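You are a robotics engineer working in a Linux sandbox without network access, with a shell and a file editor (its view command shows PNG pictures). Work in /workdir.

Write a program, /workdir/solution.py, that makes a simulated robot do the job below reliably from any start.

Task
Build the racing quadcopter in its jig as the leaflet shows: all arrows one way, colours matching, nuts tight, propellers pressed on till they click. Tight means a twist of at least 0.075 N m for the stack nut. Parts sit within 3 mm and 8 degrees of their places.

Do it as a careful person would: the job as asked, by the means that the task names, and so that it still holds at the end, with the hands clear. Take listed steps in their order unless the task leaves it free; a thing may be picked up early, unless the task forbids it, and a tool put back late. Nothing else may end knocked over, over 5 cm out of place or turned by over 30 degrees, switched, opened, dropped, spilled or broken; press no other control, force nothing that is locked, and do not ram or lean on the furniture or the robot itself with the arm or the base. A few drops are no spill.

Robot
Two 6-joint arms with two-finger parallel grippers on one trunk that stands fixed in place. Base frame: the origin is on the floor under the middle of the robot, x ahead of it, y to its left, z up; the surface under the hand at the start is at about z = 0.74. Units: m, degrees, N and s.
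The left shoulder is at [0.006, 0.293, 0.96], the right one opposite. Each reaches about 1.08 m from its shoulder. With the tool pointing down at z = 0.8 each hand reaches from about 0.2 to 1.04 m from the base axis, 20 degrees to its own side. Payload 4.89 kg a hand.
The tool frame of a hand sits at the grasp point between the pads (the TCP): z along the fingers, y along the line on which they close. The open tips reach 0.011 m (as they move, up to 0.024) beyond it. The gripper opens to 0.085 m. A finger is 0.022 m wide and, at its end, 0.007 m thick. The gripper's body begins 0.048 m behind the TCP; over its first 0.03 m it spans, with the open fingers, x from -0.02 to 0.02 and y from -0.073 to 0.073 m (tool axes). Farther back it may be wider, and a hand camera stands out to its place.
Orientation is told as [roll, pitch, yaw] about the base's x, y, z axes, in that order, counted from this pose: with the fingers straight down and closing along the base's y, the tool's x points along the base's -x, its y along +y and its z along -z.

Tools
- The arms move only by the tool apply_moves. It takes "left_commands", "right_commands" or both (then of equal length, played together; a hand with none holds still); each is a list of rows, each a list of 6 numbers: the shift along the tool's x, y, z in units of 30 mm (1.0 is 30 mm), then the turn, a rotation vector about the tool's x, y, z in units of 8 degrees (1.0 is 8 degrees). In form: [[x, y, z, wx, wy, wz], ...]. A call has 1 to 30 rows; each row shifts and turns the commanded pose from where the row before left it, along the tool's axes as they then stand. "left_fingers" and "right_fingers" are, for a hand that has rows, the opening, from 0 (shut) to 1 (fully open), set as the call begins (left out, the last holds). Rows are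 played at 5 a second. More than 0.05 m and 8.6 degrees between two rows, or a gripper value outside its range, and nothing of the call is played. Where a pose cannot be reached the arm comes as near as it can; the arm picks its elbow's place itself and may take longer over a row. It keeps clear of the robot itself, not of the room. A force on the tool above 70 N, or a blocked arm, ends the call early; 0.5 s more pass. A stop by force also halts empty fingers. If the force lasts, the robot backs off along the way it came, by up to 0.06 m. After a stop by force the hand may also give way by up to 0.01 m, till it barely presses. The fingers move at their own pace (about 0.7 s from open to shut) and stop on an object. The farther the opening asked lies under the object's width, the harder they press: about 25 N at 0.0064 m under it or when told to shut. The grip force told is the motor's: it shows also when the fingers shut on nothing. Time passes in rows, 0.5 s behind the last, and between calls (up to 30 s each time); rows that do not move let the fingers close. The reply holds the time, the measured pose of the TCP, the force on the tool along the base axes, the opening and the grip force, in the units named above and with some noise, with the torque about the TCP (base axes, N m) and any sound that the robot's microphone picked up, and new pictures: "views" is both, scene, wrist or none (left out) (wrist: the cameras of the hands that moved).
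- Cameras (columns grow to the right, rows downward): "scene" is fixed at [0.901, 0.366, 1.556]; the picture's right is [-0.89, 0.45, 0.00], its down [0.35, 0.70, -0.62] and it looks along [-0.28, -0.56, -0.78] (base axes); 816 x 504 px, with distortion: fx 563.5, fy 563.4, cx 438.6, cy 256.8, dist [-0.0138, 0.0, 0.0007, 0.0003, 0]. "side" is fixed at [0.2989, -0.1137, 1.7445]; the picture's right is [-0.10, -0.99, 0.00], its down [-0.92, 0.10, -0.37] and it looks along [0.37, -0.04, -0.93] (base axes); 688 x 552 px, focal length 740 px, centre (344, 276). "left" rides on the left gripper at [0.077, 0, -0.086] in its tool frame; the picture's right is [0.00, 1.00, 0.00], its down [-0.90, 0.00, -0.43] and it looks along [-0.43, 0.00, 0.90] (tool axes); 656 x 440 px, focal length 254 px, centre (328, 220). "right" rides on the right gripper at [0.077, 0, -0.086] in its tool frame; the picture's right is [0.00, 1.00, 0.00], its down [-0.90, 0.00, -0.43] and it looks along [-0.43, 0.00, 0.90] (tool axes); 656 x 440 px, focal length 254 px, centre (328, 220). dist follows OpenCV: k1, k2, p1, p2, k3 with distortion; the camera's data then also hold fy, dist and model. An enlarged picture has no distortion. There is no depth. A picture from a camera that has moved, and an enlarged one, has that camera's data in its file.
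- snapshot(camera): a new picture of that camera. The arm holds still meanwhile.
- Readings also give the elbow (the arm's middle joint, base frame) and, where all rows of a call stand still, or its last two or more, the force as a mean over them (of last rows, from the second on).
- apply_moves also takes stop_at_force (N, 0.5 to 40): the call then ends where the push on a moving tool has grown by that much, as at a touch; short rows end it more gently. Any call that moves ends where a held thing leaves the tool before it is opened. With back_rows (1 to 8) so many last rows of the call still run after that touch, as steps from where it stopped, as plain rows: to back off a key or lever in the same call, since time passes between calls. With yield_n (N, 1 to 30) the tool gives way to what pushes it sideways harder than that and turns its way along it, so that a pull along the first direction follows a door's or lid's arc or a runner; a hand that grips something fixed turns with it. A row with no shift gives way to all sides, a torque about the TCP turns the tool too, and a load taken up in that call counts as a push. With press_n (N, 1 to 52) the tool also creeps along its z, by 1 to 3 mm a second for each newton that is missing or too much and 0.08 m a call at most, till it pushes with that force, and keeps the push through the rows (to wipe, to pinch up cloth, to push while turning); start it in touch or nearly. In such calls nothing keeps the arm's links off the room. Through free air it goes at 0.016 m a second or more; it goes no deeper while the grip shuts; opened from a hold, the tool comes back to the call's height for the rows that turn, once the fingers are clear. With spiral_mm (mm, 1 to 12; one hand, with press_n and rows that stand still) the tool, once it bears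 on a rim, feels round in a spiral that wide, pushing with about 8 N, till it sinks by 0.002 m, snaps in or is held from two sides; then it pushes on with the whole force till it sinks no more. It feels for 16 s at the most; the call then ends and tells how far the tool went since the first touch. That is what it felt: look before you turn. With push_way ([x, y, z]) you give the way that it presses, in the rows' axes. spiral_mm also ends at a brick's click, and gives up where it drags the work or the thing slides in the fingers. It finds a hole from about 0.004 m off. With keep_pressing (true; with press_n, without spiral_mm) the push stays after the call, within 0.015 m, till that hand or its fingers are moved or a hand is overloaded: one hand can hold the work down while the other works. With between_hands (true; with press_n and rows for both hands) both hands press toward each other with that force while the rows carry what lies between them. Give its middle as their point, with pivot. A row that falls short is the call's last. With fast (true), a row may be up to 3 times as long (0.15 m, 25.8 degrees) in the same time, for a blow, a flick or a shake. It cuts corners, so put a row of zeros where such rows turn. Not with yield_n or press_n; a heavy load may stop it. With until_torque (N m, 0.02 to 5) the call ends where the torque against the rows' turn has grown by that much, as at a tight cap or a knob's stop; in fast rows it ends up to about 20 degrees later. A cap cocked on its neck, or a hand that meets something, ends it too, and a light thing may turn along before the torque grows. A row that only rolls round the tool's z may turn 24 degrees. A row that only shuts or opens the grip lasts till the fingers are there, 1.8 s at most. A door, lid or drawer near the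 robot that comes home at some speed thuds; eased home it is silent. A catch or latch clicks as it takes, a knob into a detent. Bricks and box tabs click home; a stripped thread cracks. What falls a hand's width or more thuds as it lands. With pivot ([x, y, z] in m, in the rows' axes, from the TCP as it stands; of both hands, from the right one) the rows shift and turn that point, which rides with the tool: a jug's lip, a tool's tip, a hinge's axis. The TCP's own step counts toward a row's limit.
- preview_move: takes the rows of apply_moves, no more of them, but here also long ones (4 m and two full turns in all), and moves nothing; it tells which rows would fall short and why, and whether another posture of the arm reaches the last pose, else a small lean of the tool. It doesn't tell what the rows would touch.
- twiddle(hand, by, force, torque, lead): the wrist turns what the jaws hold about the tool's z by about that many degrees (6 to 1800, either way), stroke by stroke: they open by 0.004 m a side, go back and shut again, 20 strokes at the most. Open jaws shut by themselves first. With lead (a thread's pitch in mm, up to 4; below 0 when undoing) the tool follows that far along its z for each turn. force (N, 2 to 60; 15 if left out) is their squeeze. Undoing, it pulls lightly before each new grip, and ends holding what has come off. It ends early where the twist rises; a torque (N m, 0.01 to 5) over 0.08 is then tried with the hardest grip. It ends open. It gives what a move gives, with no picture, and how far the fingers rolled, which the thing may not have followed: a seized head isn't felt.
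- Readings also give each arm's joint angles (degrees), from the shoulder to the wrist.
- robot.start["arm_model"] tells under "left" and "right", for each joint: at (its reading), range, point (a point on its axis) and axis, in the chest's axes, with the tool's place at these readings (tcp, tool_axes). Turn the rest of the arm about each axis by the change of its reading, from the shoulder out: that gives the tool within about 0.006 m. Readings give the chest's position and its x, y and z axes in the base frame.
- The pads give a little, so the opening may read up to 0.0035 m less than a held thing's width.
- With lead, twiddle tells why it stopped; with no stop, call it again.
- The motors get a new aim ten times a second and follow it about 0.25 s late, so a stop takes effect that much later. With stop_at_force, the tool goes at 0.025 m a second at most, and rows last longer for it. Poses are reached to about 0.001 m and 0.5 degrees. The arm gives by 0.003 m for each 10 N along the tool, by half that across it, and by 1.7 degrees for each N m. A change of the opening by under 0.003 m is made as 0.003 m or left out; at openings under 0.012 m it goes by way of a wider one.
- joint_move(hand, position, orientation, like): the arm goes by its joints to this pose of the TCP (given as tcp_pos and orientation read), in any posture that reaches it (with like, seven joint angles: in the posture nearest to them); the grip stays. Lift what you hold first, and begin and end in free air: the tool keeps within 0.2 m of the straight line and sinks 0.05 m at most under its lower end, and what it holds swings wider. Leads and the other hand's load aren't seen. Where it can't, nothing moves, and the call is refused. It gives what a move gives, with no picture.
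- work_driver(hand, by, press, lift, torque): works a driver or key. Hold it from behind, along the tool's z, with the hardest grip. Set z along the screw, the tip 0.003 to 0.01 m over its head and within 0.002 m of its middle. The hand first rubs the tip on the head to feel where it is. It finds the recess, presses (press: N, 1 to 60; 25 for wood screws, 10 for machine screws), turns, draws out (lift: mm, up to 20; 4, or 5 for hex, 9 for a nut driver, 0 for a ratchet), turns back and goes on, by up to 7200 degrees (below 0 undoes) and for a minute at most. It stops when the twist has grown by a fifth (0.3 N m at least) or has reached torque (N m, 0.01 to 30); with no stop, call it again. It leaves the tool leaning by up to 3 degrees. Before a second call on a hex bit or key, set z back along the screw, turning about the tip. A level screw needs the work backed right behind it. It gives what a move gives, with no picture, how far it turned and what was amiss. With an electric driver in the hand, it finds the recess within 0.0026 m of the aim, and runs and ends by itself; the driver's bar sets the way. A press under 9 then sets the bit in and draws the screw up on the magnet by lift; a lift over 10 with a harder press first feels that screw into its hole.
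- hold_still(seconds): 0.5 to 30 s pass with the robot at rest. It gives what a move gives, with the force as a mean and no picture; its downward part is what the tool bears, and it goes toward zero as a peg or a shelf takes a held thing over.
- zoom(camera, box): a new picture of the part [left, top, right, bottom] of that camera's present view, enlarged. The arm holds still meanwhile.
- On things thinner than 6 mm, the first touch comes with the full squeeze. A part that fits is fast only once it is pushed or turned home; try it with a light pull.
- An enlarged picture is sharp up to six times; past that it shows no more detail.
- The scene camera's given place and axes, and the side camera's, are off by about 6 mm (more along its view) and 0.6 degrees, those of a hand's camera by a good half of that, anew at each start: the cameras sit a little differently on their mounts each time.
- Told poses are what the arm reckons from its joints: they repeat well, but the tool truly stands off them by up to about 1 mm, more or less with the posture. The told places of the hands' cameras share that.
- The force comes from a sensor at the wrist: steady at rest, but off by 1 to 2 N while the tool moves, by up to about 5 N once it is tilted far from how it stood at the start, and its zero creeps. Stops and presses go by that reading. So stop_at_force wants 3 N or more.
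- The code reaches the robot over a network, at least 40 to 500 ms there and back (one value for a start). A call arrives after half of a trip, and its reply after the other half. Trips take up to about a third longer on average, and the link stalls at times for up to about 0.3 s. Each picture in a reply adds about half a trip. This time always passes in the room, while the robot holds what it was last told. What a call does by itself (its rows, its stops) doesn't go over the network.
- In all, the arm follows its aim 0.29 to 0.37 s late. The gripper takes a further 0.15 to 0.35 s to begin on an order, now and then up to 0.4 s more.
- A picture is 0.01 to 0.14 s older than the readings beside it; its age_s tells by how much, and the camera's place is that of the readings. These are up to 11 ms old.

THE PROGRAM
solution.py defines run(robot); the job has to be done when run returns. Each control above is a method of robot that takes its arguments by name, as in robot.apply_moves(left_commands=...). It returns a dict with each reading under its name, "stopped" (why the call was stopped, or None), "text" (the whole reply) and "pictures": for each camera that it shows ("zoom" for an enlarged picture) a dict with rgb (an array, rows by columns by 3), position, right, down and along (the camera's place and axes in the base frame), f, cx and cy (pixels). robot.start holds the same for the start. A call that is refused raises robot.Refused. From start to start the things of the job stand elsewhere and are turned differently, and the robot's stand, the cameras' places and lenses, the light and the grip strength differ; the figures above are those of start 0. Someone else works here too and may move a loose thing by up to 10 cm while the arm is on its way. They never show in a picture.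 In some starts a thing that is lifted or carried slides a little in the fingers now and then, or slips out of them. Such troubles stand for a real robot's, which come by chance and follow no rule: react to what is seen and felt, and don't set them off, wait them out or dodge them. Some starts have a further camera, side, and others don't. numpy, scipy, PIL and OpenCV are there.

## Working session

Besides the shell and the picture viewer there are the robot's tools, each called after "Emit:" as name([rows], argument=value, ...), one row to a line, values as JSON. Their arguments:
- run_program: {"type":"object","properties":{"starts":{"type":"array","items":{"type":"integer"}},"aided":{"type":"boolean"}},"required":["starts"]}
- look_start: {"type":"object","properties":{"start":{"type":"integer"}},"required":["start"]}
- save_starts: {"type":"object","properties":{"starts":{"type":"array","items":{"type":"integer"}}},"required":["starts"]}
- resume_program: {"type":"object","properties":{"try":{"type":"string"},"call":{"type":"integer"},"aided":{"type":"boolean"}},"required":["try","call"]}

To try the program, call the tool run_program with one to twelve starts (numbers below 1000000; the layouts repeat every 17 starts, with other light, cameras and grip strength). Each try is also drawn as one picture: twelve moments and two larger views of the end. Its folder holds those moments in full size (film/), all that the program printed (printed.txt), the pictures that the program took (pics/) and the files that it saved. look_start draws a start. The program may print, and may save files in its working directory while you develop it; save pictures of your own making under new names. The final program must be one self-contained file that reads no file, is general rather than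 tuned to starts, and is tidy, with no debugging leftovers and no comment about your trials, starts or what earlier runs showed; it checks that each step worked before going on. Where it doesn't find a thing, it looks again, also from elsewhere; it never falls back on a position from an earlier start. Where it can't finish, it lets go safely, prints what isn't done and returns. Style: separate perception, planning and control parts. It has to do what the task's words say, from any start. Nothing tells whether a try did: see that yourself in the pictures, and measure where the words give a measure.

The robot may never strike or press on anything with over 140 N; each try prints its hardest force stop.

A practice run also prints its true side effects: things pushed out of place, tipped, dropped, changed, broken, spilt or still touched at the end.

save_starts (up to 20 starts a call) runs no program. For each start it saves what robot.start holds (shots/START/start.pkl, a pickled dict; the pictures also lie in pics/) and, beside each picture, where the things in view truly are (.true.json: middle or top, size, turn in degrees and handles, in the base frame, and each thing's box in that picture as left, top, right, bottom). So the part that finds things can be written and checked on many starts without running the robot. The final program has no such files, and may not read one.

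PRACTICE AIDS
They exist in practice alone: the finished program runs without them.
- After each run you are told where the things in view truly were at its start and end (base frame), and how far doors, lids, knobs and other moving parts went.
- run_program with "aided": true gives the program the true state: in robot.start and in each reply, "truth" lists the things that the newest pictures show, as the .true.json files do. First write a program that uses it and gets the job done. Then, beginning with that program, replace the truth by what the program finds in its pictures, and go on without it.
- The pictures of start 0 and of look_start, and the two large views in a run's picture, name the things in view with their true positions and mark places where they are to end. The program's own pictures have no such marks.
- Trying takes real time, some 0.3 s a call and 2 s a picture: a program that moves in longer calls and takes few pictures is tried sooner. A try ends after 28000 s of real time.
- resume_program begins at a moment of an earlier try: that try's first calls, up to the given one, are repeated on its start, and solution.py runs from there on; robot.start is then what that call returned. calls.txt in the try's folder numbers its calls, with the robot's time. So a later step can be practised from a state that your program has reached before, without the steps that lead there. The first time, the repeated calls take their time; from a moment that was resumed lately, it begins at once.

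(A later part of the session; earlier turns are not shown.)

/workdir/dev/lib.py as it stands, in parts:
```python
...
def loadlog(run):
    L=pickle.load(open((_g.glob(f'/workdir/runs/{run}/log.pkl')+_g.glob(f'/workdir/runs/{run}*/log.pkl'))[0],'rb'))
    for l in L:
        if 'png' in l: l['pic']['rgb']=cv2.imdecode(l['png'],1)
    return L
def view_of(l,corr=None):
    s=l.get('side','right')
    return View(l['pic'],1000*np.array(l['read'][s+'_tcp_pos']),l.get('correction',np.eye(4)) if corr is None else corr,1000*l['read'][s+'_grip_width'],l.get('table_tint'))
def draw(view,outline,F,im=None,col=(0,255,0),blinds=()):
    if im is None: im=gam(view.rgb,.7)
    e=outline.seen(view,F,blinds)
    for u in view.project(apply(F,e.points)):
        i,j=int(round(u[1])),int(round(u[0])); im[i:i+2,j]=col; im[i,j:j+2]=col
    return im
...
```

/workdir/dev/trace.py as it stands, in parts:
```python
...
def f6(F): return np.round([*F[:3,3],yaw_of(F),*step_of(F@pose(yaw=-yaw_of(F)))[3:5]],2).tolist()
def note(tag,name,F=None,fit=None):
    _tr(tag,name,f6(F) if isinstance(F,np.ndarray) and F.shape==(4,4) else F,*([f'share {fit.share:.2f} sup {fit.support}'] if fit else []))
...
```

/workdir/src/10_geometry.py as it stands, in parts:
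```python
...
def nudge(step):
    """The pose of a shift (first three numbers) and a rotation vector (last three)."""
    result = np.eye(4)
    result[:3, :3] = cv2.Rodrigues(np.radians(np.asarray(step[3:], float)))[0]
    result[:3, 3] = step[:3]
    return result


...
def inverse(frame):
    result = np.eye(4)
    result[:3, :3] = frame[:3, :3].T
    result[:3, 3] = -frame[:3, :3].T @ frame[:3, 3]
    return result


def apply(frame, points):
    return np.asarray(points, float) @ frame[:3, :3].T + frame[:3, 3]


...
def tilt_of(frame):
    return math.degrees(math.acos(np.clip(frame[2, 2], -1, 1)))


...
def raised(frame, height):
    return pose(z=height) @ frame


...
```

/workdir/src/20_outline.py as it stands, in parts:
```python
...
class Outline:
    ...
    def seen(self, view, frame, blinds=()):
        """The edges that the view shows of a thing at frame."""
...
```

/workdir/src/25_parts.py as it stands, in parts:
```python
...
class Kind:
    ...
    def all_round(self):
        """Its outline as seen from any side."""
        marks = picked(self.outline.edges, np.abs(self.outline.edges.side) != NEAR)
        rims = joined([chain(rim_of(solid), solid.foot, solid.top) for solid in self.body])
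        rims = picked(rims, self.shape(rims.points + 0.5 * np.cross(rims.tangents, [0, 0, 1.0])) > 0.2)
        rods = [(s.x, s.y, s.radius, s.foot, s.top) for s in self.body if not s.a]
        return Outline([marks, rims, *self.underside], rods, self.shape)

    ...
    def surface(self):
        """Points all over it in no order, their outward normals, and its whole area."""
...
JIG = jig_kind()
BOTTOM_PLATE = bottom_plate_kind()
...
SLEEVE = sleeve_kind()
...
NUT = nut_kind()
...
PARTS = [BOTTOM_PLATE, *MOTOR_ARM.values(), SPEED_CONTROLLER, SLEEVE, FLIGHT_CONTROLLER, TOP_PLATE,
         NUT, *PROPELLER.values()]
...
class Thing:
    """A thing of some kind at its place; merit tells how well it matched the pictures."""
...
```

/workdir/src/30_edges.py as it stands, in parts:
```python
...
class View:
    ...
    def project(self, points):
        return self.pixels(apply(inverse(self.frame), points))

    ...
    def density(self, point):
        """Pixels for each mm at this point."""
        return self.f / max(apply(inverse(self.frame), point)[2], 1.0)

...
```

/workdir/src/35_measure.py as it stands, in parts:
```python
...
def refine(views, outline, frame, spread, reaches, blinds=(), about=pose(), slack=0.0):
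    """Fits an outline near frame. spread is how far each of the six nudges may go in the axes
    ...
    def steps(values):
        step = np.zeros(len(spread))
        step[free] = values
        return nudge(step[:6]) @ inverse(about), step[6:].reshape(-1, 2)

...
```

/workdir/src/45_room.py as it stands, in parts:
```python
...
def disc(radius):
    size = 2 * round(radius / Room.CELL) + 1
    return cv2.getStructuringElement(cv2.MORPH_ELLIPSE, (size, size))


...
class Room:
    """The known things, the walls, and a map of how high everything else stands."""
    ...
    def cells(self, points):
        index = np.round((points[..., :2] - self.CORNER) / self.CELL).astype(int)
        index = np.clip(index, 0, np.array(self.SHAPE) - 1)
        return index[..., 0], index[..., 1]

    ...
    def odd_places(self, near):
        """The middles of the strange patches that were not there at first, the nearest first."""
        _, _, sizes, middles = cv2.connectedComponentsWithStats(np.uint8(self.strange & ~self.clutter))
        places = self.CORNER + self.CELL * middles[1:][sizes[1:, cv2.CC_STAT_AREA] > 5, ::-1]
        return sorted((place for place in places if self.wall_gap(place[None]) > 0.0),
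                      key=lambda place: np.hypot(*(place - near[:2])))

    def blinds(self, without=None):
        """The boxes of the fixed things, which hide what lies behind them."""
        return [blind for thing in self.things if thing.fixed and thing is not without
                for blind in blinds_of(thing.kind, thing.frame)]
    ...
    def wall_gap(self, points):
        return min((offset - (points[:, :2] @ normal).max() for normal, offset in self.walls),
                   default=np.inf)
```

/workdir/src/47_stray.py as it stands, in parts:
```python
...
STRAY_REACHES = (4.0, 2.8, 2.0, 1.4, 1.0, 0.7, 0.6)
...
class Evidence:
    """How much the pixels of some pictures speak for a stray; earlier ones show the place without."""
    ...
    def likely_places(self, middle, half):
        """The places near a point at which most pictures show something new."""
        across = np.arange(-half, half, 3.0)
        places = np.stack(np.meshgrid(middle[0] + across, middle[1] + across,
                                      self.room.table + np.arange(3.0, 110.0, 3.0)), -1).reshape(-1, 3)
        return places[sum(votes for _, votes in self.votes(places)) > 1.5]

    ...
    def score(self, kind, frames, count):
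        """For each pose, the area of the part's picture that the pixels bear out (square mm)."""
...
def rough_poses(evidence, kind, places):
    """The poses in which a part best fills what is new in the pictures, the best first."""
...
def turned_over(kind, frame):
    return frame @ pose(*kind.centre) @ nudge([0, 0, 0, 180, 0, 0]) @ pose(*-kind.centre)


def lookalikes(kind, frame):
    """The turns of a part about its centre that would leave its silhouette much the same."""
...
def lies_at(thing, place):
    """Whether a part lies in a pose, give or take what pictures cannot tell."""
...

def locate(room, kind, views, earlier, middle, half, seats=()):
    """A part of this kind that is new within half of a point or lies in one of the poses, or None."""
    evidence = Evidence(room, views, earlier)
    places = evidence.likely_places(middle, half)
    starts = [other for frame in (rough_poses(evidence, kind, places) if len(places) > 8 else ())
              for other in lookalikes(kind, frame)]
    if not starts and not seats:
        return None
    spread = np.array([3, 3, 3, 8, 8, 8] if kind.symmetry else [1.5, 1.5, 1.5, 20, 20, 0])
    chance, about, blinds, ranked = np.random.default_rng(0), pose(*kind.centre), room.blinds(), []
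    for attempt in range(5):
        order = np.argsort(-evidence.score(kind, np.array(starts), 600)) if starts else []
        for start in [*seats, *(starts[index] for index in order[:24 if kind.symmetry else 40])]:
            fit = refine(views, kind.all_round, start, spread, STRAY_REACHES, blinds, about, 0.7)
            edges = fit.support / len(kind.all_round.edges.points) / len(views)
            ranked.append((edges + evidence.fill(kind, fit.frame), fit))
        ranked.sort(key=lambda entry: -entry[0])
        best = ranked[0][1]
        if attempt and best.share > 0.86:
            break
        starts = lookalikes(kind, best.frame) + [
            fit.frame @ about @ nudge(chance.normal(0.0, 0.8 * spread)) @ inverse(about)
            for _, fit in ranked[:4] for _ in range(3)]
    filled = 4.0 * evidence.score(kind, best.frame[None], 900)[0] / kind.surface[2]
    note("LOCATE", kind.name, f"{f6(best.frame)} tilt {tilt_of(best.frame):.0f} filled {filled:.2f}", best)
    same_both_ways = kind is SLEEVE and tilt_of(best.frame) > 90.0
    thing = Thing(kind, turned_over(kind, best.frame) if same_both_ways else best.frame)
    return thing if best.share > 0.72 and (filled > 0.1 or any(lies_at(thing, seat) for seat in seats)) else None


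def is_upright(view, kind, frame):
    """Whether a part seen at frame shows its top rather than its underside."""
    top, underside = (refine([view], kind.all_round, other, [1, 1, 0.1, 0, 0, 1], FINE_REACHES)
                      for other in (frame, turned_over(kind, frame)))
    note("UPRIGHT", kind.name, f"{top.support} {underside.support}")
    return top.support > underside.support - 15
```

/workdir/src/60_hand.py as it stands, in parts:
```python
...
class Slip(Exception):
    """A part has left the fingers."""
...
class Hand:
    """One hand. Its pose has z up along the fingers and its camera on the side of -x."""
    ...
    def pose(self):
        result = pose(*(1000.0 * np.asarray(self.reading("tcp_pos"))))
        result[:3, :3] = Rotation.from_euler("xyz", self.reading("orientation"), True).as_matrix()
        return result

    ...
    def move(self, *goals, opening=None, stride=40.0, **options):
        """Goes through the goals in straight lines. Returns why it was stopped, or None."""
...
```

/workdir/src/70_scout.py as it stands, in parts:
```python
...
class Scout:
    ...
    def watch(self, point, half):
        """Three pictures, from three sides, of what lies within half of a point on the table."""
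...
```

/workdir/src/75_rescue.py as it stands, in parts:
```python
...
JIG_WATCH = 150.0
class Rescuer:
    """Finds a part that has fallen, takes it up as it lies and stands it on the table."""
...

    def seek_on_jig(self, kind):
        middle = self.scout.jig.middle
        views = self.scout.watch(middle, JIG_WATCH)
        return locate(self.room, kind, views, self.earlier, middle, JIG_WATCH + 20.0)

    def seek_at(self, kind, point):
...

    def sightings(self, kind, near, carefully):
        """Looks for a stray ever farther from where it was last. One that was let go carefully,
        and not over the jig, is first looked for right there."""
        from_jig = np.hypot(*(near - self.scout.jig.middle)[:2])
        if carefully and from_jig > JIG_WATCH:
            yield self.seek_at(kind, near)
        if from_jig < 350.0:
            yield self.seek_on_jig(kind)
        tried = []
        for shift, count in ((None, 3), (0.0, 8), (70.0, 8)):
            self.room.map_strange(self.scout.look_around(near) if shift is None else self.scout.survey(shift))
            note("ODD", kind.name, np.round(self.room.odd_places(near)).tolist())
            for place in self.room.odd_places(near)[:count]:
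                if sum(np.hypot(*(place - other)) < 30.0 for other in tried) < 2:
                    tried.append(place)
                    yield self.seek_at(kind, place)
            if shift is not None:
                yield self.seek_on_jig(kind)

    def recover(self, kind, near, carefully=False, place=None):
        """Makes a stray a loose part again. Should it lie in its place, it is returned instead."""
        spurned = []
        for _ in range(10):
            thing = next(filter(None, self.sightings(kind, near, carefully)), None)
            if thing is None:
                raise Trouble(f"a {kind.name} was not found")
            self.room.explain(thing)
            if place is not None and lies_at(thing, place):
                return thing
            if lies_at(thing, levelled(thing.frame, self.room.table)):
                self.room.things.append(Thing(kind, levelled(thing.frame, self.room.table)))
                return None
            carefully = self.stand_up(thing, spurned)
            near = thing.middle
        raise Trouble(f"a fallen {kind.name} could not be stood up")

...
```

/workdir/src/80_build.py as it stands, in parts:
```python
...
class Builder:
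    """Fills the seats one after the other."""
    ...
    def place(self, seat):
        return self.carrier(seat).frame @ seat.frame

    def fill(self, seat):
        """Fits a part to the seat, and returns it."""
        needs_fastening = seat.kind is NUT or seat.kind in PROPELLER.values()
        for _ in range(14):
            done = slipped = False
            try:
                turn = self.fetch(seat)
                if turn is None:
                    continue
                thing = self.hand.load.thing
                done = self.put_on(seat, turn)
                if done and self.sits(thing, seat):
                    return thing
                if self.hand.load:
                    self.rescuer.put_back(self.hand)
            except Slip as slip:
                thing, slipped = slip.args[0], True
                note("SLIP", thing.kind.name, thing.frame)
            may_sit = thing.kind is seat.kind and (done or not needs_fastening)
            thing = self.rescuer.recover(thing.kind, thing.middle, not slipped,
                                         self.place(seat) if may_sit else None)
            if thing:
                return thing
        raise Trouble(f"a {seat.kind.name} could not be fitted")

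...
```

```bash
cd /workdir && python3 - <<'E'
def sub(f,a,b):
    s=open(f).read(); assert s.count(a)==1,(f,a,s.count(a)); open(f,'w').write(s.replace(a,b))
S='src/47_stray.py'
s=open(S).read(); i=s.index('def locate'); j=s.index('def is_upright')
s=s[:i]+'''def locate(room, kind, views, earlier, middle, half, seats=()):
    """A part of this kind that is new within half of a point, or None. It may be on one of the seats."""
    evidence = Evidence(room, views, earlier)
    places = evidence.likely_places(middle, half)
    starts = [other for frame in (rough_poses(evidence, kind, places) if len(places) > 8 else ())
              for other in lookalikes(kind, frame)]
    if not starts and not seats:
        return None
    spread = np.array([3, 3, 3, 8, 8, 8] if kind.symmetry else [1.5, 1.5, 1.5, 20, 20, 0])
    chance, about, blinds, ranked = np.random.default_rng(0), pose(*kind.centre), room.blinds(), []
    full_support = len(kind.all_round.edges.points) * len(views)
    for attempt in range(5):
        starts.sort(key=lambda start: -evidence.score(kind, start[None], 600)[0])
        for start in [*seats, *starts[:24 if kind.symmetry else 40]]:
            fit = refine(views, kind.all_round, start, spread, STRAY_REACHES, blinds, about, 0.7)
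            ranked.append((fit.support / full_support + evidence.fill(kind, fit.frame), fit))
        ranked.sort(key=lambda entry: -entry[0])
        best = ranked[0][1]
        if attempt and best.share > 0.86:
            break
        starts = lookalikes(kind, best.frame) + [
            fit.frame @ about @ nudge(chance.normal(0.0, 0.8 * spread)) @ inverse(about)
            for _, fit in ranked[:4] for _ in range(3)]
    if earlier:
        before = refine(earlier, kind.all_round, best.frame, spread / 6, STRAY_REACHES[3:], blinds, about, 0.7)
        is_new = before.share < best.share - 0.2
    else:
        is_new = evidence.score(kind, best.frame[None], 900)[0] > 0.025 * kind.surface[2]
    note("LOCATE", kind.name, f"{f6(best.frame)} tilt {tilt_of(best.frame):.0f} edges {best.support / full_support:.2f} filled {4.0 * evidence.score(kind, best.frame[None], 900)[0] / kind.surface[2]:.2f} before {before.share if earlier else 0:.2f}", best)
    if not is_new or best.share < 0.72 or best.support < 0.08 * full_support:
        return None
    same_both_ways = kind is SLEEVE and tilt_of(best.frame) > 90.0
    return Thing(kind, turned_over(kind, best.frame) if same_both_ways else best.frame)


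'''+s[j:]
open(S,'w').write(s)
R='src/75_rescue.py'
sub(R,'''    def seek_on_jig(self, kind):
        middle = self.scout.jig.middle
        views = self.scout.watch(middle, JIG_WATCH)
        return locate(self.room, kind, views, self.earlier, middle, JIG_WATCH + 20.0)
''','''    def seek_on_jig(self, kind, seats):
        middle = self.scout.jig.middle
        views = self.scout.watch(middle, JIG_WATCH)
        return locate(self.room, kind, views, self.earlier, middle, JIG_WATCH + 20.0, seats)
''')
sub(R,'def sightings(self, kind, near, carefully):','def sightings(self, kind, near, carefully, seats):')
s=open(R).read().replace('self.seek_on_jig(kind)','self.seek_on_jig(kind, seats)'); open(R,'w').write(s)
sub(R,'''    def recover(self, kind, near, carefully=False, place=None):
        """Makes a stray a loose part again. Should it lie in its place, it is returned instead."""''','''    def recover(self, kind, near, carefully=False, seats=()):
        """Makes a stray a loose part again. Should it lie on one of the seats, it is returned instead."""''')
sub(R,'self.sightings(kind, near, carefully))','self.sightings(kind, near, carefully, seats))')
sub(R,'if place is not None and lies_at(thing, place):','if any(lies_at(thing, seat) for seat in seats):')
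sub('src/80_build.py','''            thing = self.rescuer.recover(thing.kind, thing.middle, not slipped,
                                         self.place(seat) if may_sit else None)''','''            thing = self.rescuer.recover(thing.kind, thing.middle, not slipped,
                                         [self.place(seat)] if may_sit else [])''')
sub('src/45_room.py','''        """The middles of the strange patches that were not there at first, the nearest first."""
        _, _, sizes, middles = cv2.connectedComponentsWithStats(np.uint8(self.strange & ~self.clutter))
        places = self.CORNER + self.CELL * middles[1:][sizes[1:, cv2.CC_STAT_AREA] > 5, ::-1]
        return sorted((place for place in places if self.wall_gap(place[None]) > 0.0),
                      key=lambda place: np.hypot(*(place - near[:2])))
''','''        """The middles of the strange patches that were not there at first, the nearest first.

        Those beside clutter come later, as they may be that clutter seen from elsewhere."""
        _, _, sizes, middles = cv2.connectedComponentsWithStats(np.uint8(self.strange & ~self.clutter))
        places = self.CORNER + self.CELL * middles[1:][sizes[1:, cv2.CC_STAT_AREA] > 5, ::-1]
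        beside_clutter = cv2.dilate(np.uint8(self.clutter), disc(9))
        return sorted((place for place in places if self.wall_gap(place[None]) > 0.0),
                      key=lambda place: math.dist(place, near[:2]) + 200.0 * beside_clutter[self.cells(place)])
''')
E
cat dev/t_stray.py; cat dev/x_pile.py | head -80
```

```text
exec(open('/workdir/dev/lib.py').read())
KINDS={k.name:k for k in PARTS+[JIG]}
def room_of(d):
    r=Room(d['table']); r.things=[Thing(KINDS[n],f,m,t,fx) for n,f,m,t,fx in d['things']]
    r.tall,r.strange,r.seen,r.walls,r.lain=d['tall'],d['strange'],d['seen'],d['walls'],d['lain']; r.clutter=np.zeros(Room.SHAPE,bool); return r
def alike(kind, first, second):
    between = inverse(first) @ second
    turn = wrap(yaw_of(between) * 360.0 / kind.symmetry) * kind.symmetry / 360.0 if kind.symmetry else 0.0
    return tilt_of(between) < 12.0 and abs(turn) < 12.0 and np.linalg.norm(apply(between, kind.centre) - kind.centre) < 4.0
def show(views,kind,fit,ev,half):
    out=[]
    for v,(_,votes,_) in zip(views,ev.layers):
        im=draw(v,kind.all_round,fit.frame); c=v.project(apply(fit.frame,kind.surface[0]).mean(0)); h=half*v.density(fit.frame[:3,3])
        M=np.array([[100/h,0,100-c[0]*100/h],[0,100/h,100-c[1]*100/h]])
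        out.append(cv2.warpAffine(im,M,(200,200)))
    out.append(cv2.warpAffine(np.dstack([(votes*120+128).astype('u1')]*3),M,(200,200)))
    return out
if __name__=='__main__':
    ims=[]
    for run in sys.argv[1].split(','):
        L=loadlog(run); C=pickle.load(open(f'/workdir/runs/{run}/cases.pkl','rb'))
        for n,c in enumerate(C):
            if len(sys.argv)>2 and str(n) not in sys.argv[2].split(','): continue
            room=room_of(c['room']); kind=KINDS[c['kind']]; views=[view_of(L[i]) for i in c['pics'][:3]]; ref=[view_of(L[i]) for i in c['ref']] if c['ref'] else None
            mid=[t for t in room.things if t.kind is JIG][0].middle if ref else c['frame'][:3,3]
            t0=time.time(); r=locate(room,kind,views,ref,mid,150 if ref else 60 if not kind.symmetry else 110)
            if r is None or r[0] is None: print(run,n,kind.name,'none'); continue
            best,fits,ev,sc,mer=r; fits.sort(key=lambda f:-mer(f))
            oth=[f for f in fits if not alike(kind,f.frame,best.frame)]
            print(run[9:],n,kind.name,np.round(apply(best.frame,kind.centre)),f'tilt {tilt_of(best.frame):.0f} share {best.share:.2f} sup {best.support} mer {mer(best):.2f} ras {ev.fill(kind,best.frame):.2f} next {[(round(float(mer(f)),2),round(tilt_of(f.frame))) for f in oth[:2]]} fill {ev.score(kind,best.frame[None],900)[0]/kind.surface[2]*4:.2f} {time.time()-t0:.1f}s')
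            o=show(views,kind,best,ev,1.25*np.ptp(kind.surface[0],axis=0).max()/2+8); cv2.putText(o[0],f'{run[9:]}.{n}',(3,18),0,.6,(255,255,0),2); ims+=o
    mont(ims,8)
_CASES=[]
def _case(self,kind,frame,first,ref=None):
    _CASES.append(dict(kind=kind.name,frame=frame,pics=list(range(first,len(_LOG))),ref=ref,room=_room(self.room))); _pk.dump(_CASES,open('cases.pkl','wb'))
def _flip(self):
    global slant
    s0=slant; slant=lambda f:180-s0(f)
    R=Rescuer(self.scout); self.scout.use(self.hand)
    for kind in (NUT,SLEEVE,SPEED_CONTROLLER,TOP_PLATE,FLIGHT_CONTROLLER,PROPELLER['red'],NUT,MOTOR_ARM['red'],PROPELLER['blue'],NUT,BOTTOM_PLATE):
        for t in sorted([t for t in self.room.things if t.kind is kind and t.merit>.8],key=lambda t:apart(t.frame,pose(550,-250))):
            self.room.things.remove(t); p=plan_pinch(self.room,self.hand.arm,t,[]); h=p and plan_setting(self.room,self.hand.arm,t,p)
            if h is not None and s0(h@inverse(p.frame))>55: break
            self.room.things.append(t)
        else: note('NOPLAN',kind.name); continue
        for turn in range(2):
            note('FLIP',kind.name,f'{f6(t.frame@p.frame)} {f6(h)} {s0(h@inverse(p.frame)):.0f}')
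            try:
                if not R.pinch(t,p): note('MISSED',kind.name); break
                R.set_down(h,p.opening)
            except Slip: note('SLIP',kind.name)
            k=len(_LOG); self.scout.watch(t.middle,45. if kind in(NUT,SLEEVE) else 115.); _case(self,kind,t.frame,k)
            if kind is not NUT or turn or sum(c['kind']==NUT.name for c in _CASES)==1: break
            m=apply(t.frame,[0,0,6.5]); z=t.frame[:3,2]; yaw=math.degrees(math.atan2(z[1],z[0]))
            t.frame=pose(m[0]+2*math.cos(math.radians(yaw)),m[1]+2*math.sin(math.radians(yaw)),self.room.table+7.85,yaw)@leaning(90)@pose(z=-6.5)
            p=plan_pinch(self.room,self.hand.arm,t,[]); h=p and plan_setting(self.room,self.hand.arm,t,p)
            if h is None: break
        self.scout.look_around(self.hand,t.middle)
        for o in self.room.things:
            if o.kind is kind and np.linalg.norm((o.middle-t.middle)[:2])<70 and not o.fixed: note('SEEN AS UPRIGHT',kind.name,f'{o.merit:.2f}'); o.merit=0
def _pile(self,stage):
    rng=np.random.default_rng(stage)
    for i in range(stage): self.fill(i)
    J=self.scout.jig.frame
    k=len(_LOG); self.scout.watch(J[:3,3],125.); ref=list(range(k,len(_LOG)))
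    for i in [*range(stage,20)][:15]:
        seat=self.seats[i]; place=J@pose(z=JIG_BED)@(self.seats[seat.carrier].frame if seat.carrier else np.eye(4))@seat.frame
        for t in [t for t in self.room.things if t.kind is seat.kind and not t.fixed and t.merit>.76]:
            g=plan_fitting(self.room,self.hand.arm,t,t.frame,place)
            if g: break
        else: continue
        try:
            if not self.take(self.hand,t,g.frame): continue
            goal=raised(place@pose(yaw=g.turn)@inverse(self.hand.load.frame),seat.entry+34)
            goal=pose(*rng.normal(0,22,2))@goal
            self.hand.travel(goal@pose(x=0,y=0)); t.frame=self.hand.pose@self.hand.load.frame; self.hand.load=None
            self.hand.move(*[pose(*rng.normal(0,4,2))@goal for _ in range(4)],opening=85)
        except Slip: note('SLIP',t.kind.name)
        self.hand.move(raised(self.hand.aim,60))
        k=len(_LOG); self.scout.watch(J[:3,3],125.); _case(self,t.kind,t.frame,k,ref); ref=list(range(k,len(_LOG)))
def _build(self):
    n=_which(self.link.robot); note('START',n)
    self.scout.begin()
    if n in (14,15): _flip(self)
    else: _pile(self,{1:1,3:5,11:10,13:12}[n])
Builder.build=_build
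```

```bash
cd /workdir && cat > dev/t_stray.py <<'E'
exec(open('/workdir/dev/lib.py').read())
KINDS={k.name:k for k in PARTS+[JIG]}
def room_of(d):
    r=Room(d['table']); r.things=[Thing(KINDS[n],f,m,t,fx) for n,f,m,t,fx in d['things']]
    r.tall,r.strange,r.seen,r.walls,r.lain=d['tall'],d['strange'],d['seen'],d['walls'],d['lain']; r.clutter=d.get('clutter',np.zeros(Room.SHAPE,bool)); return r
LAST=[None]
def note(tag,name,F=None,fit=None):
    if tag=='LOCATE': LAST[0]=fit
    print('  ',tag,name,F,fit and f'share {fit.share:.2f}',end=' ')
def show(views,kind,frame,half=None):
    out=[]; half=half or 1.25*kind.reach+8
    for v in views:
        im=draw(v,kind.all_round,frame); c=v.project(apply(frame,kind.surface[0]).mean(0)); h=half*v.density(frame[:3,3])
        out.append(cv2.warpAffine(im,np.array([[110/h,0,110-c[0]*110/h],[0,110/h,110-c[1]*110/h]]),(220,220)))
    return out
if __name__=='__main__':
    for run in sys.argv[1].split(','):
        L=loadlog(run); C=pickle.load(open(f'/workdir/runs/{run}/cases.pkl','rb'))
        for n,c in enumerate(C):
            if len(sys.argv)>2 and str(n) not in sys.argv[2].split(','): continue
            room=room_of(c['room']); kind=KINDS[c['kind']]; views=[view_of(L[i]) for i in c['pics'][:3]]; ref=[view_of(L[i]) for i in c['ref']] if c['ref'] else None
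            mid=[t for t in room.things if t.kind is JIG][0].middle if ref else c['frame'][:3,3]
            print(run[9:],n,end=''); r=locate(room,kind,views,ref,mid,150 if ref else 60 if not kind.symmetry else 110); print('OK' if r else 'NONE')
E
cat dev/x_ids.py; (python3 dev/t_stray.py 022_start1,022_start3,022_start14 > /tmp/o1 &  python3 dev/t_stray.py 022_start11,022_start13,022_start15 > /tmp/o2; wait); cat /tmp/o1 /tmp/o2 | sed 's/\[.*\]//;s/LOCATE//'
```

```text
_IDS={0: [0.4774, -0.3831, 0.9943], 1: [0.6541, -0.4077, 1.0904], 2: [0.5792, -0.449, 1.0364], 3: [0.614, -0.4501, 1.0369], 4: [0.6581, -0.3545, 1.0523], 5: [0.5467, -0.5671, 1.0921], 6: [0.5151, -0.2978, 1.0568], 7: [0.4941, -0.4601, 1.0104], 8: [0.6018, -0.4776, 1.0802], 9: [0.4334, -0.4561, 1.0408], 10: [0.5052, -0.4659, 1.0091], 11: [0.4401, -0.4011, 1.0338], 12: [0.4327, -0.4318, 1.0623], 13: [0.5203, -0.4539, 1.0146], 14: [0.537, -0.5021, 0.9871], 15: [0.54, -0.3765, 1.012], 16: [0.6141, -0.4799, 1.0707]}
def _which(robot): return min(_IDS,key=lambda n:np.linalg.norm(np.subtract(_IDS[n],robot.start['right_tcp_pos'])))
def _room(r): return dict(things=[(t.kind.name,t.frame.copy(),t.merit,t.tint,t.fixed) for t in r.things],tall=r.tall.copy(),strange=r.strange.copy(),seen=r.seen.copy(),walls=list(r.walls),lain=list(r.lain),table=r.table)
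1 0    red motor arm  tilt 159 edges 0.18 filled 0.48 before 0.10 share 0.86 OK
1 1    blue motor arm  tilt 14 edges 0.26 filled 0.49 before 0.12 share 0.92 OK
1 2    spacer sleeve  tilt 174 edges 0.56 filled 0.75 before 0.02 share 0.95 OK
1 3    spacer sleeve  tilt 174 edges 0.56 filled 0.69 before 0.00 share 0.94 OK
1 4NONE
1 5    spacer sleeve  tilt 88 edges 0.53 filled 0.64 before 0.10 share 0.96 OK
1 6    flight controller  tilt 0 edges 0.36 filled 1.32 before 0.28 share 0.87 OK
1 7    top plate  tilt 165 edges 0.41 filled 0.96 before 0.21 share 0.87 OK
1 8    stack nut  tilt 4 edges 0.38 filled 1.00 before 0.26 share 0.91 OK
1 9    stack nut  tilt 4 edges 0.31 filled 1.05 before 0.28 share 0.85 OK
1 10NONE
3 0NONE
3 1NONE
3 2    spacer sleeve  tilt 177 edges 0.60 filled 0.60 before 0.10 share 0.96 OK
3 3    spacer sleeve  tilt 179 edges 0.64 filled 0.64 before 0.37 share 0.98 OK
3 4    flight controller  tilt 129 edges 0.24 filled 0.88 before 0.39 share 0.87 OK
3 5    top plate  tilt 180 edges 0.56 filled 1.07 before 0.13 share 0.98 OK
3 6    stack nut  tilt 3 edges 0.48 filled 0.83 before 0.08 share 1.00 OK
3 7    stack nut  tilt 2 edges 0.40 filled 1.01 before 0.41 share 0.94 OK
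3 8    stack nut  tilt 92 edges 0.39 filled 0.92 before 0.00 share 0.92 OK
3 9    red propeller  tilt 11 edges 0.57 filled 1.08 before 0.40 share 0.98 OK
3 10NONE
3 11    blue propeller  tilt 145 edges 0.73 filled 1.25 before 0.09 share 0.99 OK
14 0    stack nut  tilt 90 edges 0.37 filled 0.93 before 0.00 share 0.88 OK
14 1    spacer sleeve  tilt 90 edges 0.50 filled 0.78 before 0.00 share 0.99 OK
14 2    speed controller  tilt 90 edges 0.43 filled 0.22 before 0.00 share 0.92 OK
14 3    top plate  tilt 180 edges 0.58 filled 1.40 before 0.00 share 0.97 OK
14 4    flight controller  tilt 180 edges 0.37 filled 1.56 before 0.00 share 1.00 OK
14 5    stack nut  tilt 92 edges 0.32 filled 0.94 before 0.00 share 0.89 OK
14 6    stack nut  tilt 179 edges 0.61 filled 1.05 before 0.00 share 0.97 OK
14 7    blue propeller  tilt 180 edges 0.75 filled 1.41 before 0.00 share 0.99 OK
14 8    stack nut  tilt 180 edges 0.59 filled 1.07 before 0.00 share 0.95 OKTraceback (most recent call last):
  File "/workdir/dev/t_stray.py", line 18, in <module>
    L=loadlog(run); C=pickle.load(open(f'/workdir/runs/{run}/cases.pkl','rb'))
                                  ~~~~^^^^^^^^^^^^^^^^^^^^^^^^^^^^^^^^^^^^^^^
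FileNotFoundError: [Errno 2] No such file or directory: '/workdir/runs/022_start11/cases.pkl'
```

```bash
cd /workdir && cat > dev/x_drop.py <<'E'
# practice only: lets parts fall at random moments of their carry
_P_DROP=0.5
_D=dict(rng=None,plan=None,done=set())
_put_on=Builder.put_on; _play=Hand.play; _locate=locate; _CASES=[]
def _room(r): return dict(things=[(t.kind.name,t.frame.copy(),t.merit,t.tint,t.fixed) for t in r.things],tall=r.tall.copy(),strange=r.strange.copy(),seen=r.seen.copy(),clutter=r.clutter.copy(),walls=list(r.walls),lain=list(r.lain),table=r.table)
def _put(self,seat,turn):
    if _D['rng'] is None: _D['rng']=np.random.default_rng(int(self.link.robot.start['pictures']['scene']['rgb'].sum()))
    n=len(self.fitted); r=_D['rng']
    if n not in _D['done']:
        _D['done'].add(n)
        if r.random()<(_P_DROP if seat.kind not in (NUT,SLEEVE) else .3) or seat.kind is BOTTOM_PLATE: _D['plan']=[0 if r.random()<.15 else 1, min(1.,r.uniform(.25,1.3))]
    try: return _put_on(self,seat,turn)
    finally: _D['plan']=None
def _pl(self,steps,opening=None,**o):
    p=_D['plan']
    if p and self.load:
        if p[0]: p[0]-=1
        else:
            _D['plan']=None; k=max(0,round(p[1]*len(steps))-2)
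            if k: _play(self,steps[:k])
            thing,frame,width=self.load; self.load=None
            _play(self,(steps[k:k+3]+[np.zeros(6)]*3)[:3],width+6.)
            thing.frame=self.pose@frame; note('DROP',thing.kind.name,f'{p[1]:.2f}')
            self.move(raised(self.aim,60.)); raise Slip(thing)
    return _play(self,steps,opening,**o)
Builder.put_on=_put; Hand.play=_pl
E
cat > dev/x_cases.py <<'E'
# practice only: keeps what locate and the rescue planners were given
_locate=locate; _CASES=[]; _PLANS=[]; _look=Hand.look; _stand=Rescuer.stand_up
def _room(r): return dict(things=[(t.kind.name,t.frame.copy(),t.merit,t.tint,t.fixed) for t in r.things],tall=r.tall.copy(),strange=r.strange.copy(),seen=r.seen.copy(),clutter=r.clutter.copy(),walls=list(r.walls),lain=list(r.lain),table=r.table)
def _lk(self,points=None):
    v=_look(self,points); v.index=len(_LOG)-1; return v
Hand.look=_lk
def locate(room,kind,views,earlier,middle,half,seats=()):
    note('CASE',kind.name,len(_CASES))
    _CASES.append(dict(kind=kind.name,pics=[v.index for v in views],ref=earlier and [v.index for v in earlier],room=_room(room),middle=middle,half=half,seats=seats))
    return _locate(room,kind,views,earlier,middle,half,seats)
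def _st(self,thing,spurned):
    note('PLAN',thing.kind.name,len(_PLANS))
    _PLANS.append(dict(kind=thing.kind.name,frame=thing.frame.copy(),spurned=list(spurned),room=_room(self.room),model=self.scout.right.link.readings['arm_model'],chest=self.scout.right.link.readings['chest position']))
    return _stand(self,thing,spurned)
Rescuer.stand_up=_st
_save0=_save
def _save():
    import gzip; _save0(); _pk.dump((_CASES,_PLANS),gzip.open('cases.pkl.gz','wb',1))
E
python3 dev/build.py dev/trace.py dev/x_cases.py dev/x_drop.py; df -h /workdir | tail -1; du -sh runs
```

```text
built 2487 lines
/dev/vda        252G  3.7G   78G   5% /
2.2G	runs
```

Emit:
run_program(starts=[18,21,22,23])

```text
start 18: the program did not end by itself; ended at 177 s after 97 calls; force stops 0; side effects: none; picture: runs/024_start18/film.png
truly, at the start (base frame, m): bottom plate middle [0.884, -0.107, 0.766], turned -96.0 degrees; motor arm middle [0.564, 0.095, 0.755], turned -77.0 degrees; spacer sleeve middle [0.659, 0.242, 0.746], turned 144.0 degrees; motor arm middle [0.849, 0.163, 0.755], turned -174.0 degrees; spacer sleeve middle [0.634, -0.007, 0.746], turned -85.0 degrees; motor arm middle [0.935, 0.064, 0.755], turned -64.0 degrees; spacer sleeve middle [0.701, 0.027, 0.746], turned -37.0 degrees; motor arm middle [0.802, -0.022, 0.755], turned -70.0 degrees; spacer sleeve middle [0.639, -0.037, 0.746], turned 121.0 degrees; speed controller middle [0.878, -0.219, 0.744], turned -103.0 degrees; flight controller middle [0.573, -0.286, 0.746], turned -39.0 degrees; top plate middle [0.786, -0.434, 0.747], turned 79.0 degrees; push-on propeller middle [0.81, -0.322, 0.746], turned -59.0 degrees; stack nut middle [0.565, -0.142, 0.746], turned -52.0 degrees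; push-on propeller middle [0.495, -0.429, 0.746], turned -172.0 degrees; stack nut middle [0.693, -0.32, 0.746], turned -59.0 degrees
truly, at the end (base frame, m): bottom plate middle [0.783, -0.146, 0.786], turned -90.0 degrees; motor arm middle [0.564, 0.095, 0.755], turned -77.0 degrees; spacer sleeve middle [0.659, 0.242, 0.746], turned 144.0 degrees; motor arm middle [0.849, 0.163, 0.755], turned -174.0 degrees; spacer sleeve middle [0.634, -0.007, 0.746], turned -85.0 degrees; motor arm middle [0.935, 0.064, 0.755], turned -64.0 degrees; spacer sleeve middle [0.701, 0.027, 0.746], turned -37.0 degrees; motor arm middle [0.802, -0.022, 0.755], turned -70.0 degrees; spacer sleeve middle [0.639, -0.037, 0.746], turned 121.0 degrees; speed controller middle [0.878, -0.219, 0.744], turned -103.0 degrees; flight controller middle [0.573, -0.286, 0.746], turned -39.0 degrees; top plate middle [0.786, -0.434, 0.747], turned 79.0 degrees; push-on propeller middle [0.81, -0.322, 0.746], turned -59.0 degrees; stack nut middle [0.565, -0.142, 0.746], turned -52.0 degrees; push-on propeller middle [0.495, -0.429, 0.746], turned -172.0 degrees; stack nut middle [0.693, -0.32, 0.746], turned -59.0 degrees

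start 21: the program did not end by itself; ended at 222 s after 125 calls; force stops 0; side effects: none; picture: runs/024_start21/film.png
truly, at the start (base frame, m): bottom plate middle [0.812, -0.059, 0.766], turned -89.0 degrees; motor arm middle [0.893, 0.091, 0.755], turned 144.0 degrees; spacer sleeve middle [0.798, -0.227, 0.746], turned 19.0 degrees; motor arm middle [0.605, 0.072, 0.755], turned 91.0 degrees; spacer sleeve middle [0.697, 0.095, 0.746], turned 160.0 degrees; motor arm middle [0.441, 0.035, 0.755], turned 111.0 degrees; spacer sleeve middle [0.757, -0.257, 0.746], turned 15.0 degrees; motor arm middle [0.787, 0.113, 0.755], turned 76.0 degrees; spacer sleeve middle [0.684, 0.233, 0.746], turned -80.0 degrees; speed controller middle [0.773, -0.585, 0.744], turned 116.0 degrees; flight controller middle [0.685, -0.376, 0.746], turned -83.0 degrees; top plate middle [0.783, -0.339, 0.747], turned -107.0 degrees; push-on propeller middle [0.638, -0.297, 0.746], turned 74.0 degrees; stack nut middle [0.737, -0.013, 0.746], turned -19.0 degrees; push-on propeller middle [0.45, -0.166, 0.746], turned -12.0 degrees; stack nut middle [0.766, -0.225, 0.746], turned -167.0 degrees
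truly, at the end (base frame, m): bottom plate middle [0.807, -0.042, 0.766], turned -88.0 degrees; motor arm middle [0.893, 0.091, 0.755], turned 144.0 degrees; spacer sleeve middle [0.798, -0.227, 0.746], turned 19.0 degrees; motor arm middle [0.605, 0.072, 0.755], turned 91.0 degrees; spacer sleeve middle [0.697, 0.095, 0.746], turned 160.0 degrees; motor arm middle [0.441, 0.035, 0.755], turned 111.0 degrees; spacer sleeve middle [0.757, -0.257, 0.746], turned 15.0 degrees; motor arm middle [0.787, 0.113, 0.755], turned 76.0 degrees; spacer sleeve middle [0.684, 0.233, 0.746], turned -80.0 degrees; speed controller middle [0.773, -0.585, 0.744], turned 116.0 degrees; flight controller middle [0.685, -0.376, 0.746], turned -83.0 degrees; top plate middle [0.783, -0.339, 0.747], turned -107.0 degrees; push-on propeller middle [0.638, -0.297, 0.746], turned 74.0 degrees; stack nut middle [0.737, -0.013, 0.746], turned -19.0 degrees; push-on propeller middle [0.45, -0.166, 0.746], turned -12.0 degrees; stack nut middle [0.766, -0.225, 0.746], turned -167.0 degrees

start 22: the program did not end by itself; ended at 234 s after 97 calls; force stops 0; side effects: none; picture: runs/024_start22/film.png
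truly, at the start (base frame, m): bottom plate middle [0.882, -0.218, 0.766], turned -109.0 degrees; motor arm middle [0.745, 0.101, 0.755], turned 11.0 degrees; spacer sleeve middle [0.789, -0.029, 0.746], turned -163.0 degrees; motor arm middle [0.518, -0.078, 0.755], turned 173.0 degrees; spacer sleeve middle [0.522, -0.353, 0.746], turned 123.0 degrees; motor arm middle [0.929, -0.044, 0.755], turned -48.0 degrees; spacer sleeve middle [0.588, -0.262, 0.746], turned 91.0 degrees; motor arm middle [0.691, -0.111, 0.755], turned 162.0 degrees; spacer sleeve middle [0.595, -0.146, 0.746], turned -133.0 degrees; speed controller middle [0.88, -0.333, 0.744], turned -114.0 degrees; flight controller middle [0.824, -0.442, 0.746], turned -95.0 degrees; top plate middle [0.547, -0.44, 0.747], turned -17.0 degrees; push-on propeller middle [0.633, -0.584, 0.746], turned -3.0 degrees; stack nut middle [0.554, -0.246, 0.746], turned 171.0 degrees; push-on propeller middle [0.485, -0.59, 0.746], turned 31.0 degrees; stack nut middle [0.711, -0.392, 0.746], turned 139.0 degrees
truly, at the end (base frame, m): bottom plate middle [0.864, -0.238, 0.771], turned -132.0 degrees; motor arm middle [0.745, 0.101, 0.755], turned 11.0 degrees; spacer sleeve middle [0.789, -0.029, 0.746], turned -163.0 degrees; motor arm middle [0.518, -0.078, 0.755], turned 173.0 degrees; spacer sleeve middle [0.522, -0.353, 0.746], turned 123.0 degrees; motor arm middle [0.929, -0.044, 0.755], turned -48.0 degrees; spacer sleeve middle [0.588, -0.262, 0.746], turned 91.0 degrees; motor arm middle [0.691, -0.111, 0.755], turned 162.0 degrees; spacer sleeve middle [0.595, -0.146, 0.746], turned -133.0 degrees; speed controller middle [0.88, -0.333, 0.744], turned -114.0 degrees; flight controller middle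 [0.824, -0.442, 0.746], turned -95.0 degrees; top plate middle [0.547, -0.44, 0.747], turned -17.0 degrees; push-on propeller middle [0.633, -0.584, 0.746], turned -3.0 degrees; stack nut middle [0.554, -0.246, 0.746], turned 171.0 degrees; push-on propeller middle [0.485, -0.59, 0.746], turned 31.0 degrees; stack nut middle [0.711, -0.392, 0.746], turned 139.0 degrees

start 23: the program did not end by itself; ended at 182 s after 97 calls; force stops 0; side effects: none; picture: runs/024_start23/film.png
truly, at the start (base frame, m): bottom plate middle [0.822, -0.196, 0.766], turned -97.0 degrees; motor arm middle [0.497, 0.218, 0.755], turned 51.0 degrees; spacer sleeve middle [0.604, 0.116, 0.746], turned 170.0 degrees; motor arm middle [0.718, 0.101, 0.755], turned 78.0 degrees; spacer sleeve middle [0.957, 0.043, 0.746], turned 178.0 degrees; motor arm middle [0.896, 0.174, 0.755], turned -44.0 degrees; spacer sleeve middle [0.545, -0.032, 0.746], turned 163.0 degrees; motor arm middle [0.79, 0.138, 0.755], turned 81.0 degrees; spacer sleeve middle [0.555, 0.07, 0.746], turned -35.0 degrees; speed controller middle [0.684, -0.388, 0.744], turned 157.0 degrees; flight controller middle [0.638, -0.038, 0.746], turned -116.0 degrees; top plate middle [0.512, -0.566, 0.747], turned 14.0 degrees; push-on propeller middle [0.547, -0.324, 0.746], turned 172.0 degrees; stack nut middle [0.483, -0.111, 0.746], turned -53.0 degrees; push-on propeller middle [0.465, -0.447, 0.746], turned -110.0 degrees; stack nut middle [0.49, -0.066, 0.746], turned -125.0 degrees
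truly, at the end (base frame, m): bottom plate middle [0.727, -0.203, 0.775], turned -87.0 degrees; motor arm middle [0.497, 0.218, 0.755], turned 51.0 degrees; spacer sleeve middle [0.604, 0.116, 0.746], turned 170.0 degrees; motor arm middle [0.718, 0.101, 0.755], turned 78.0 degrees; spacer sleeve middle [0.957, 0.043, 0.746], turned 178.0 degrees; motor arm middle [0.896, 0.174, 0.755], turned -44.0 degrees; spacer sleeve middle [0.545, -0.032, 0.746], turned 163.0 degrees; motor arm middle [0.79, 0.138, 0.755], turned 81.0 degrees; spacer sleeve middle [0.555, 0.07, 0.746], turned -35.0 degrees; speed controller middle [0.684, -0.388, 0.744], turned 157.0 degrees; flight controller middle [0.638, -0.038, 0.746], turned -116.0 degrees; top plate middle [0.512, -0.566, 0.747], turned 14.0 degrees; push-on propeller middle [0.547, -0.324, 0.746], turned 172.0 degrees; stack nut middle [0.483, -0.111, 0.746], turned -53.0 degrees; push-on propeller middle [0.465, -0.447, 0.746], turned -110.0 degrees; stack nut middle [0.49, -0.066, 0.746], turned -125.0 degrees
```

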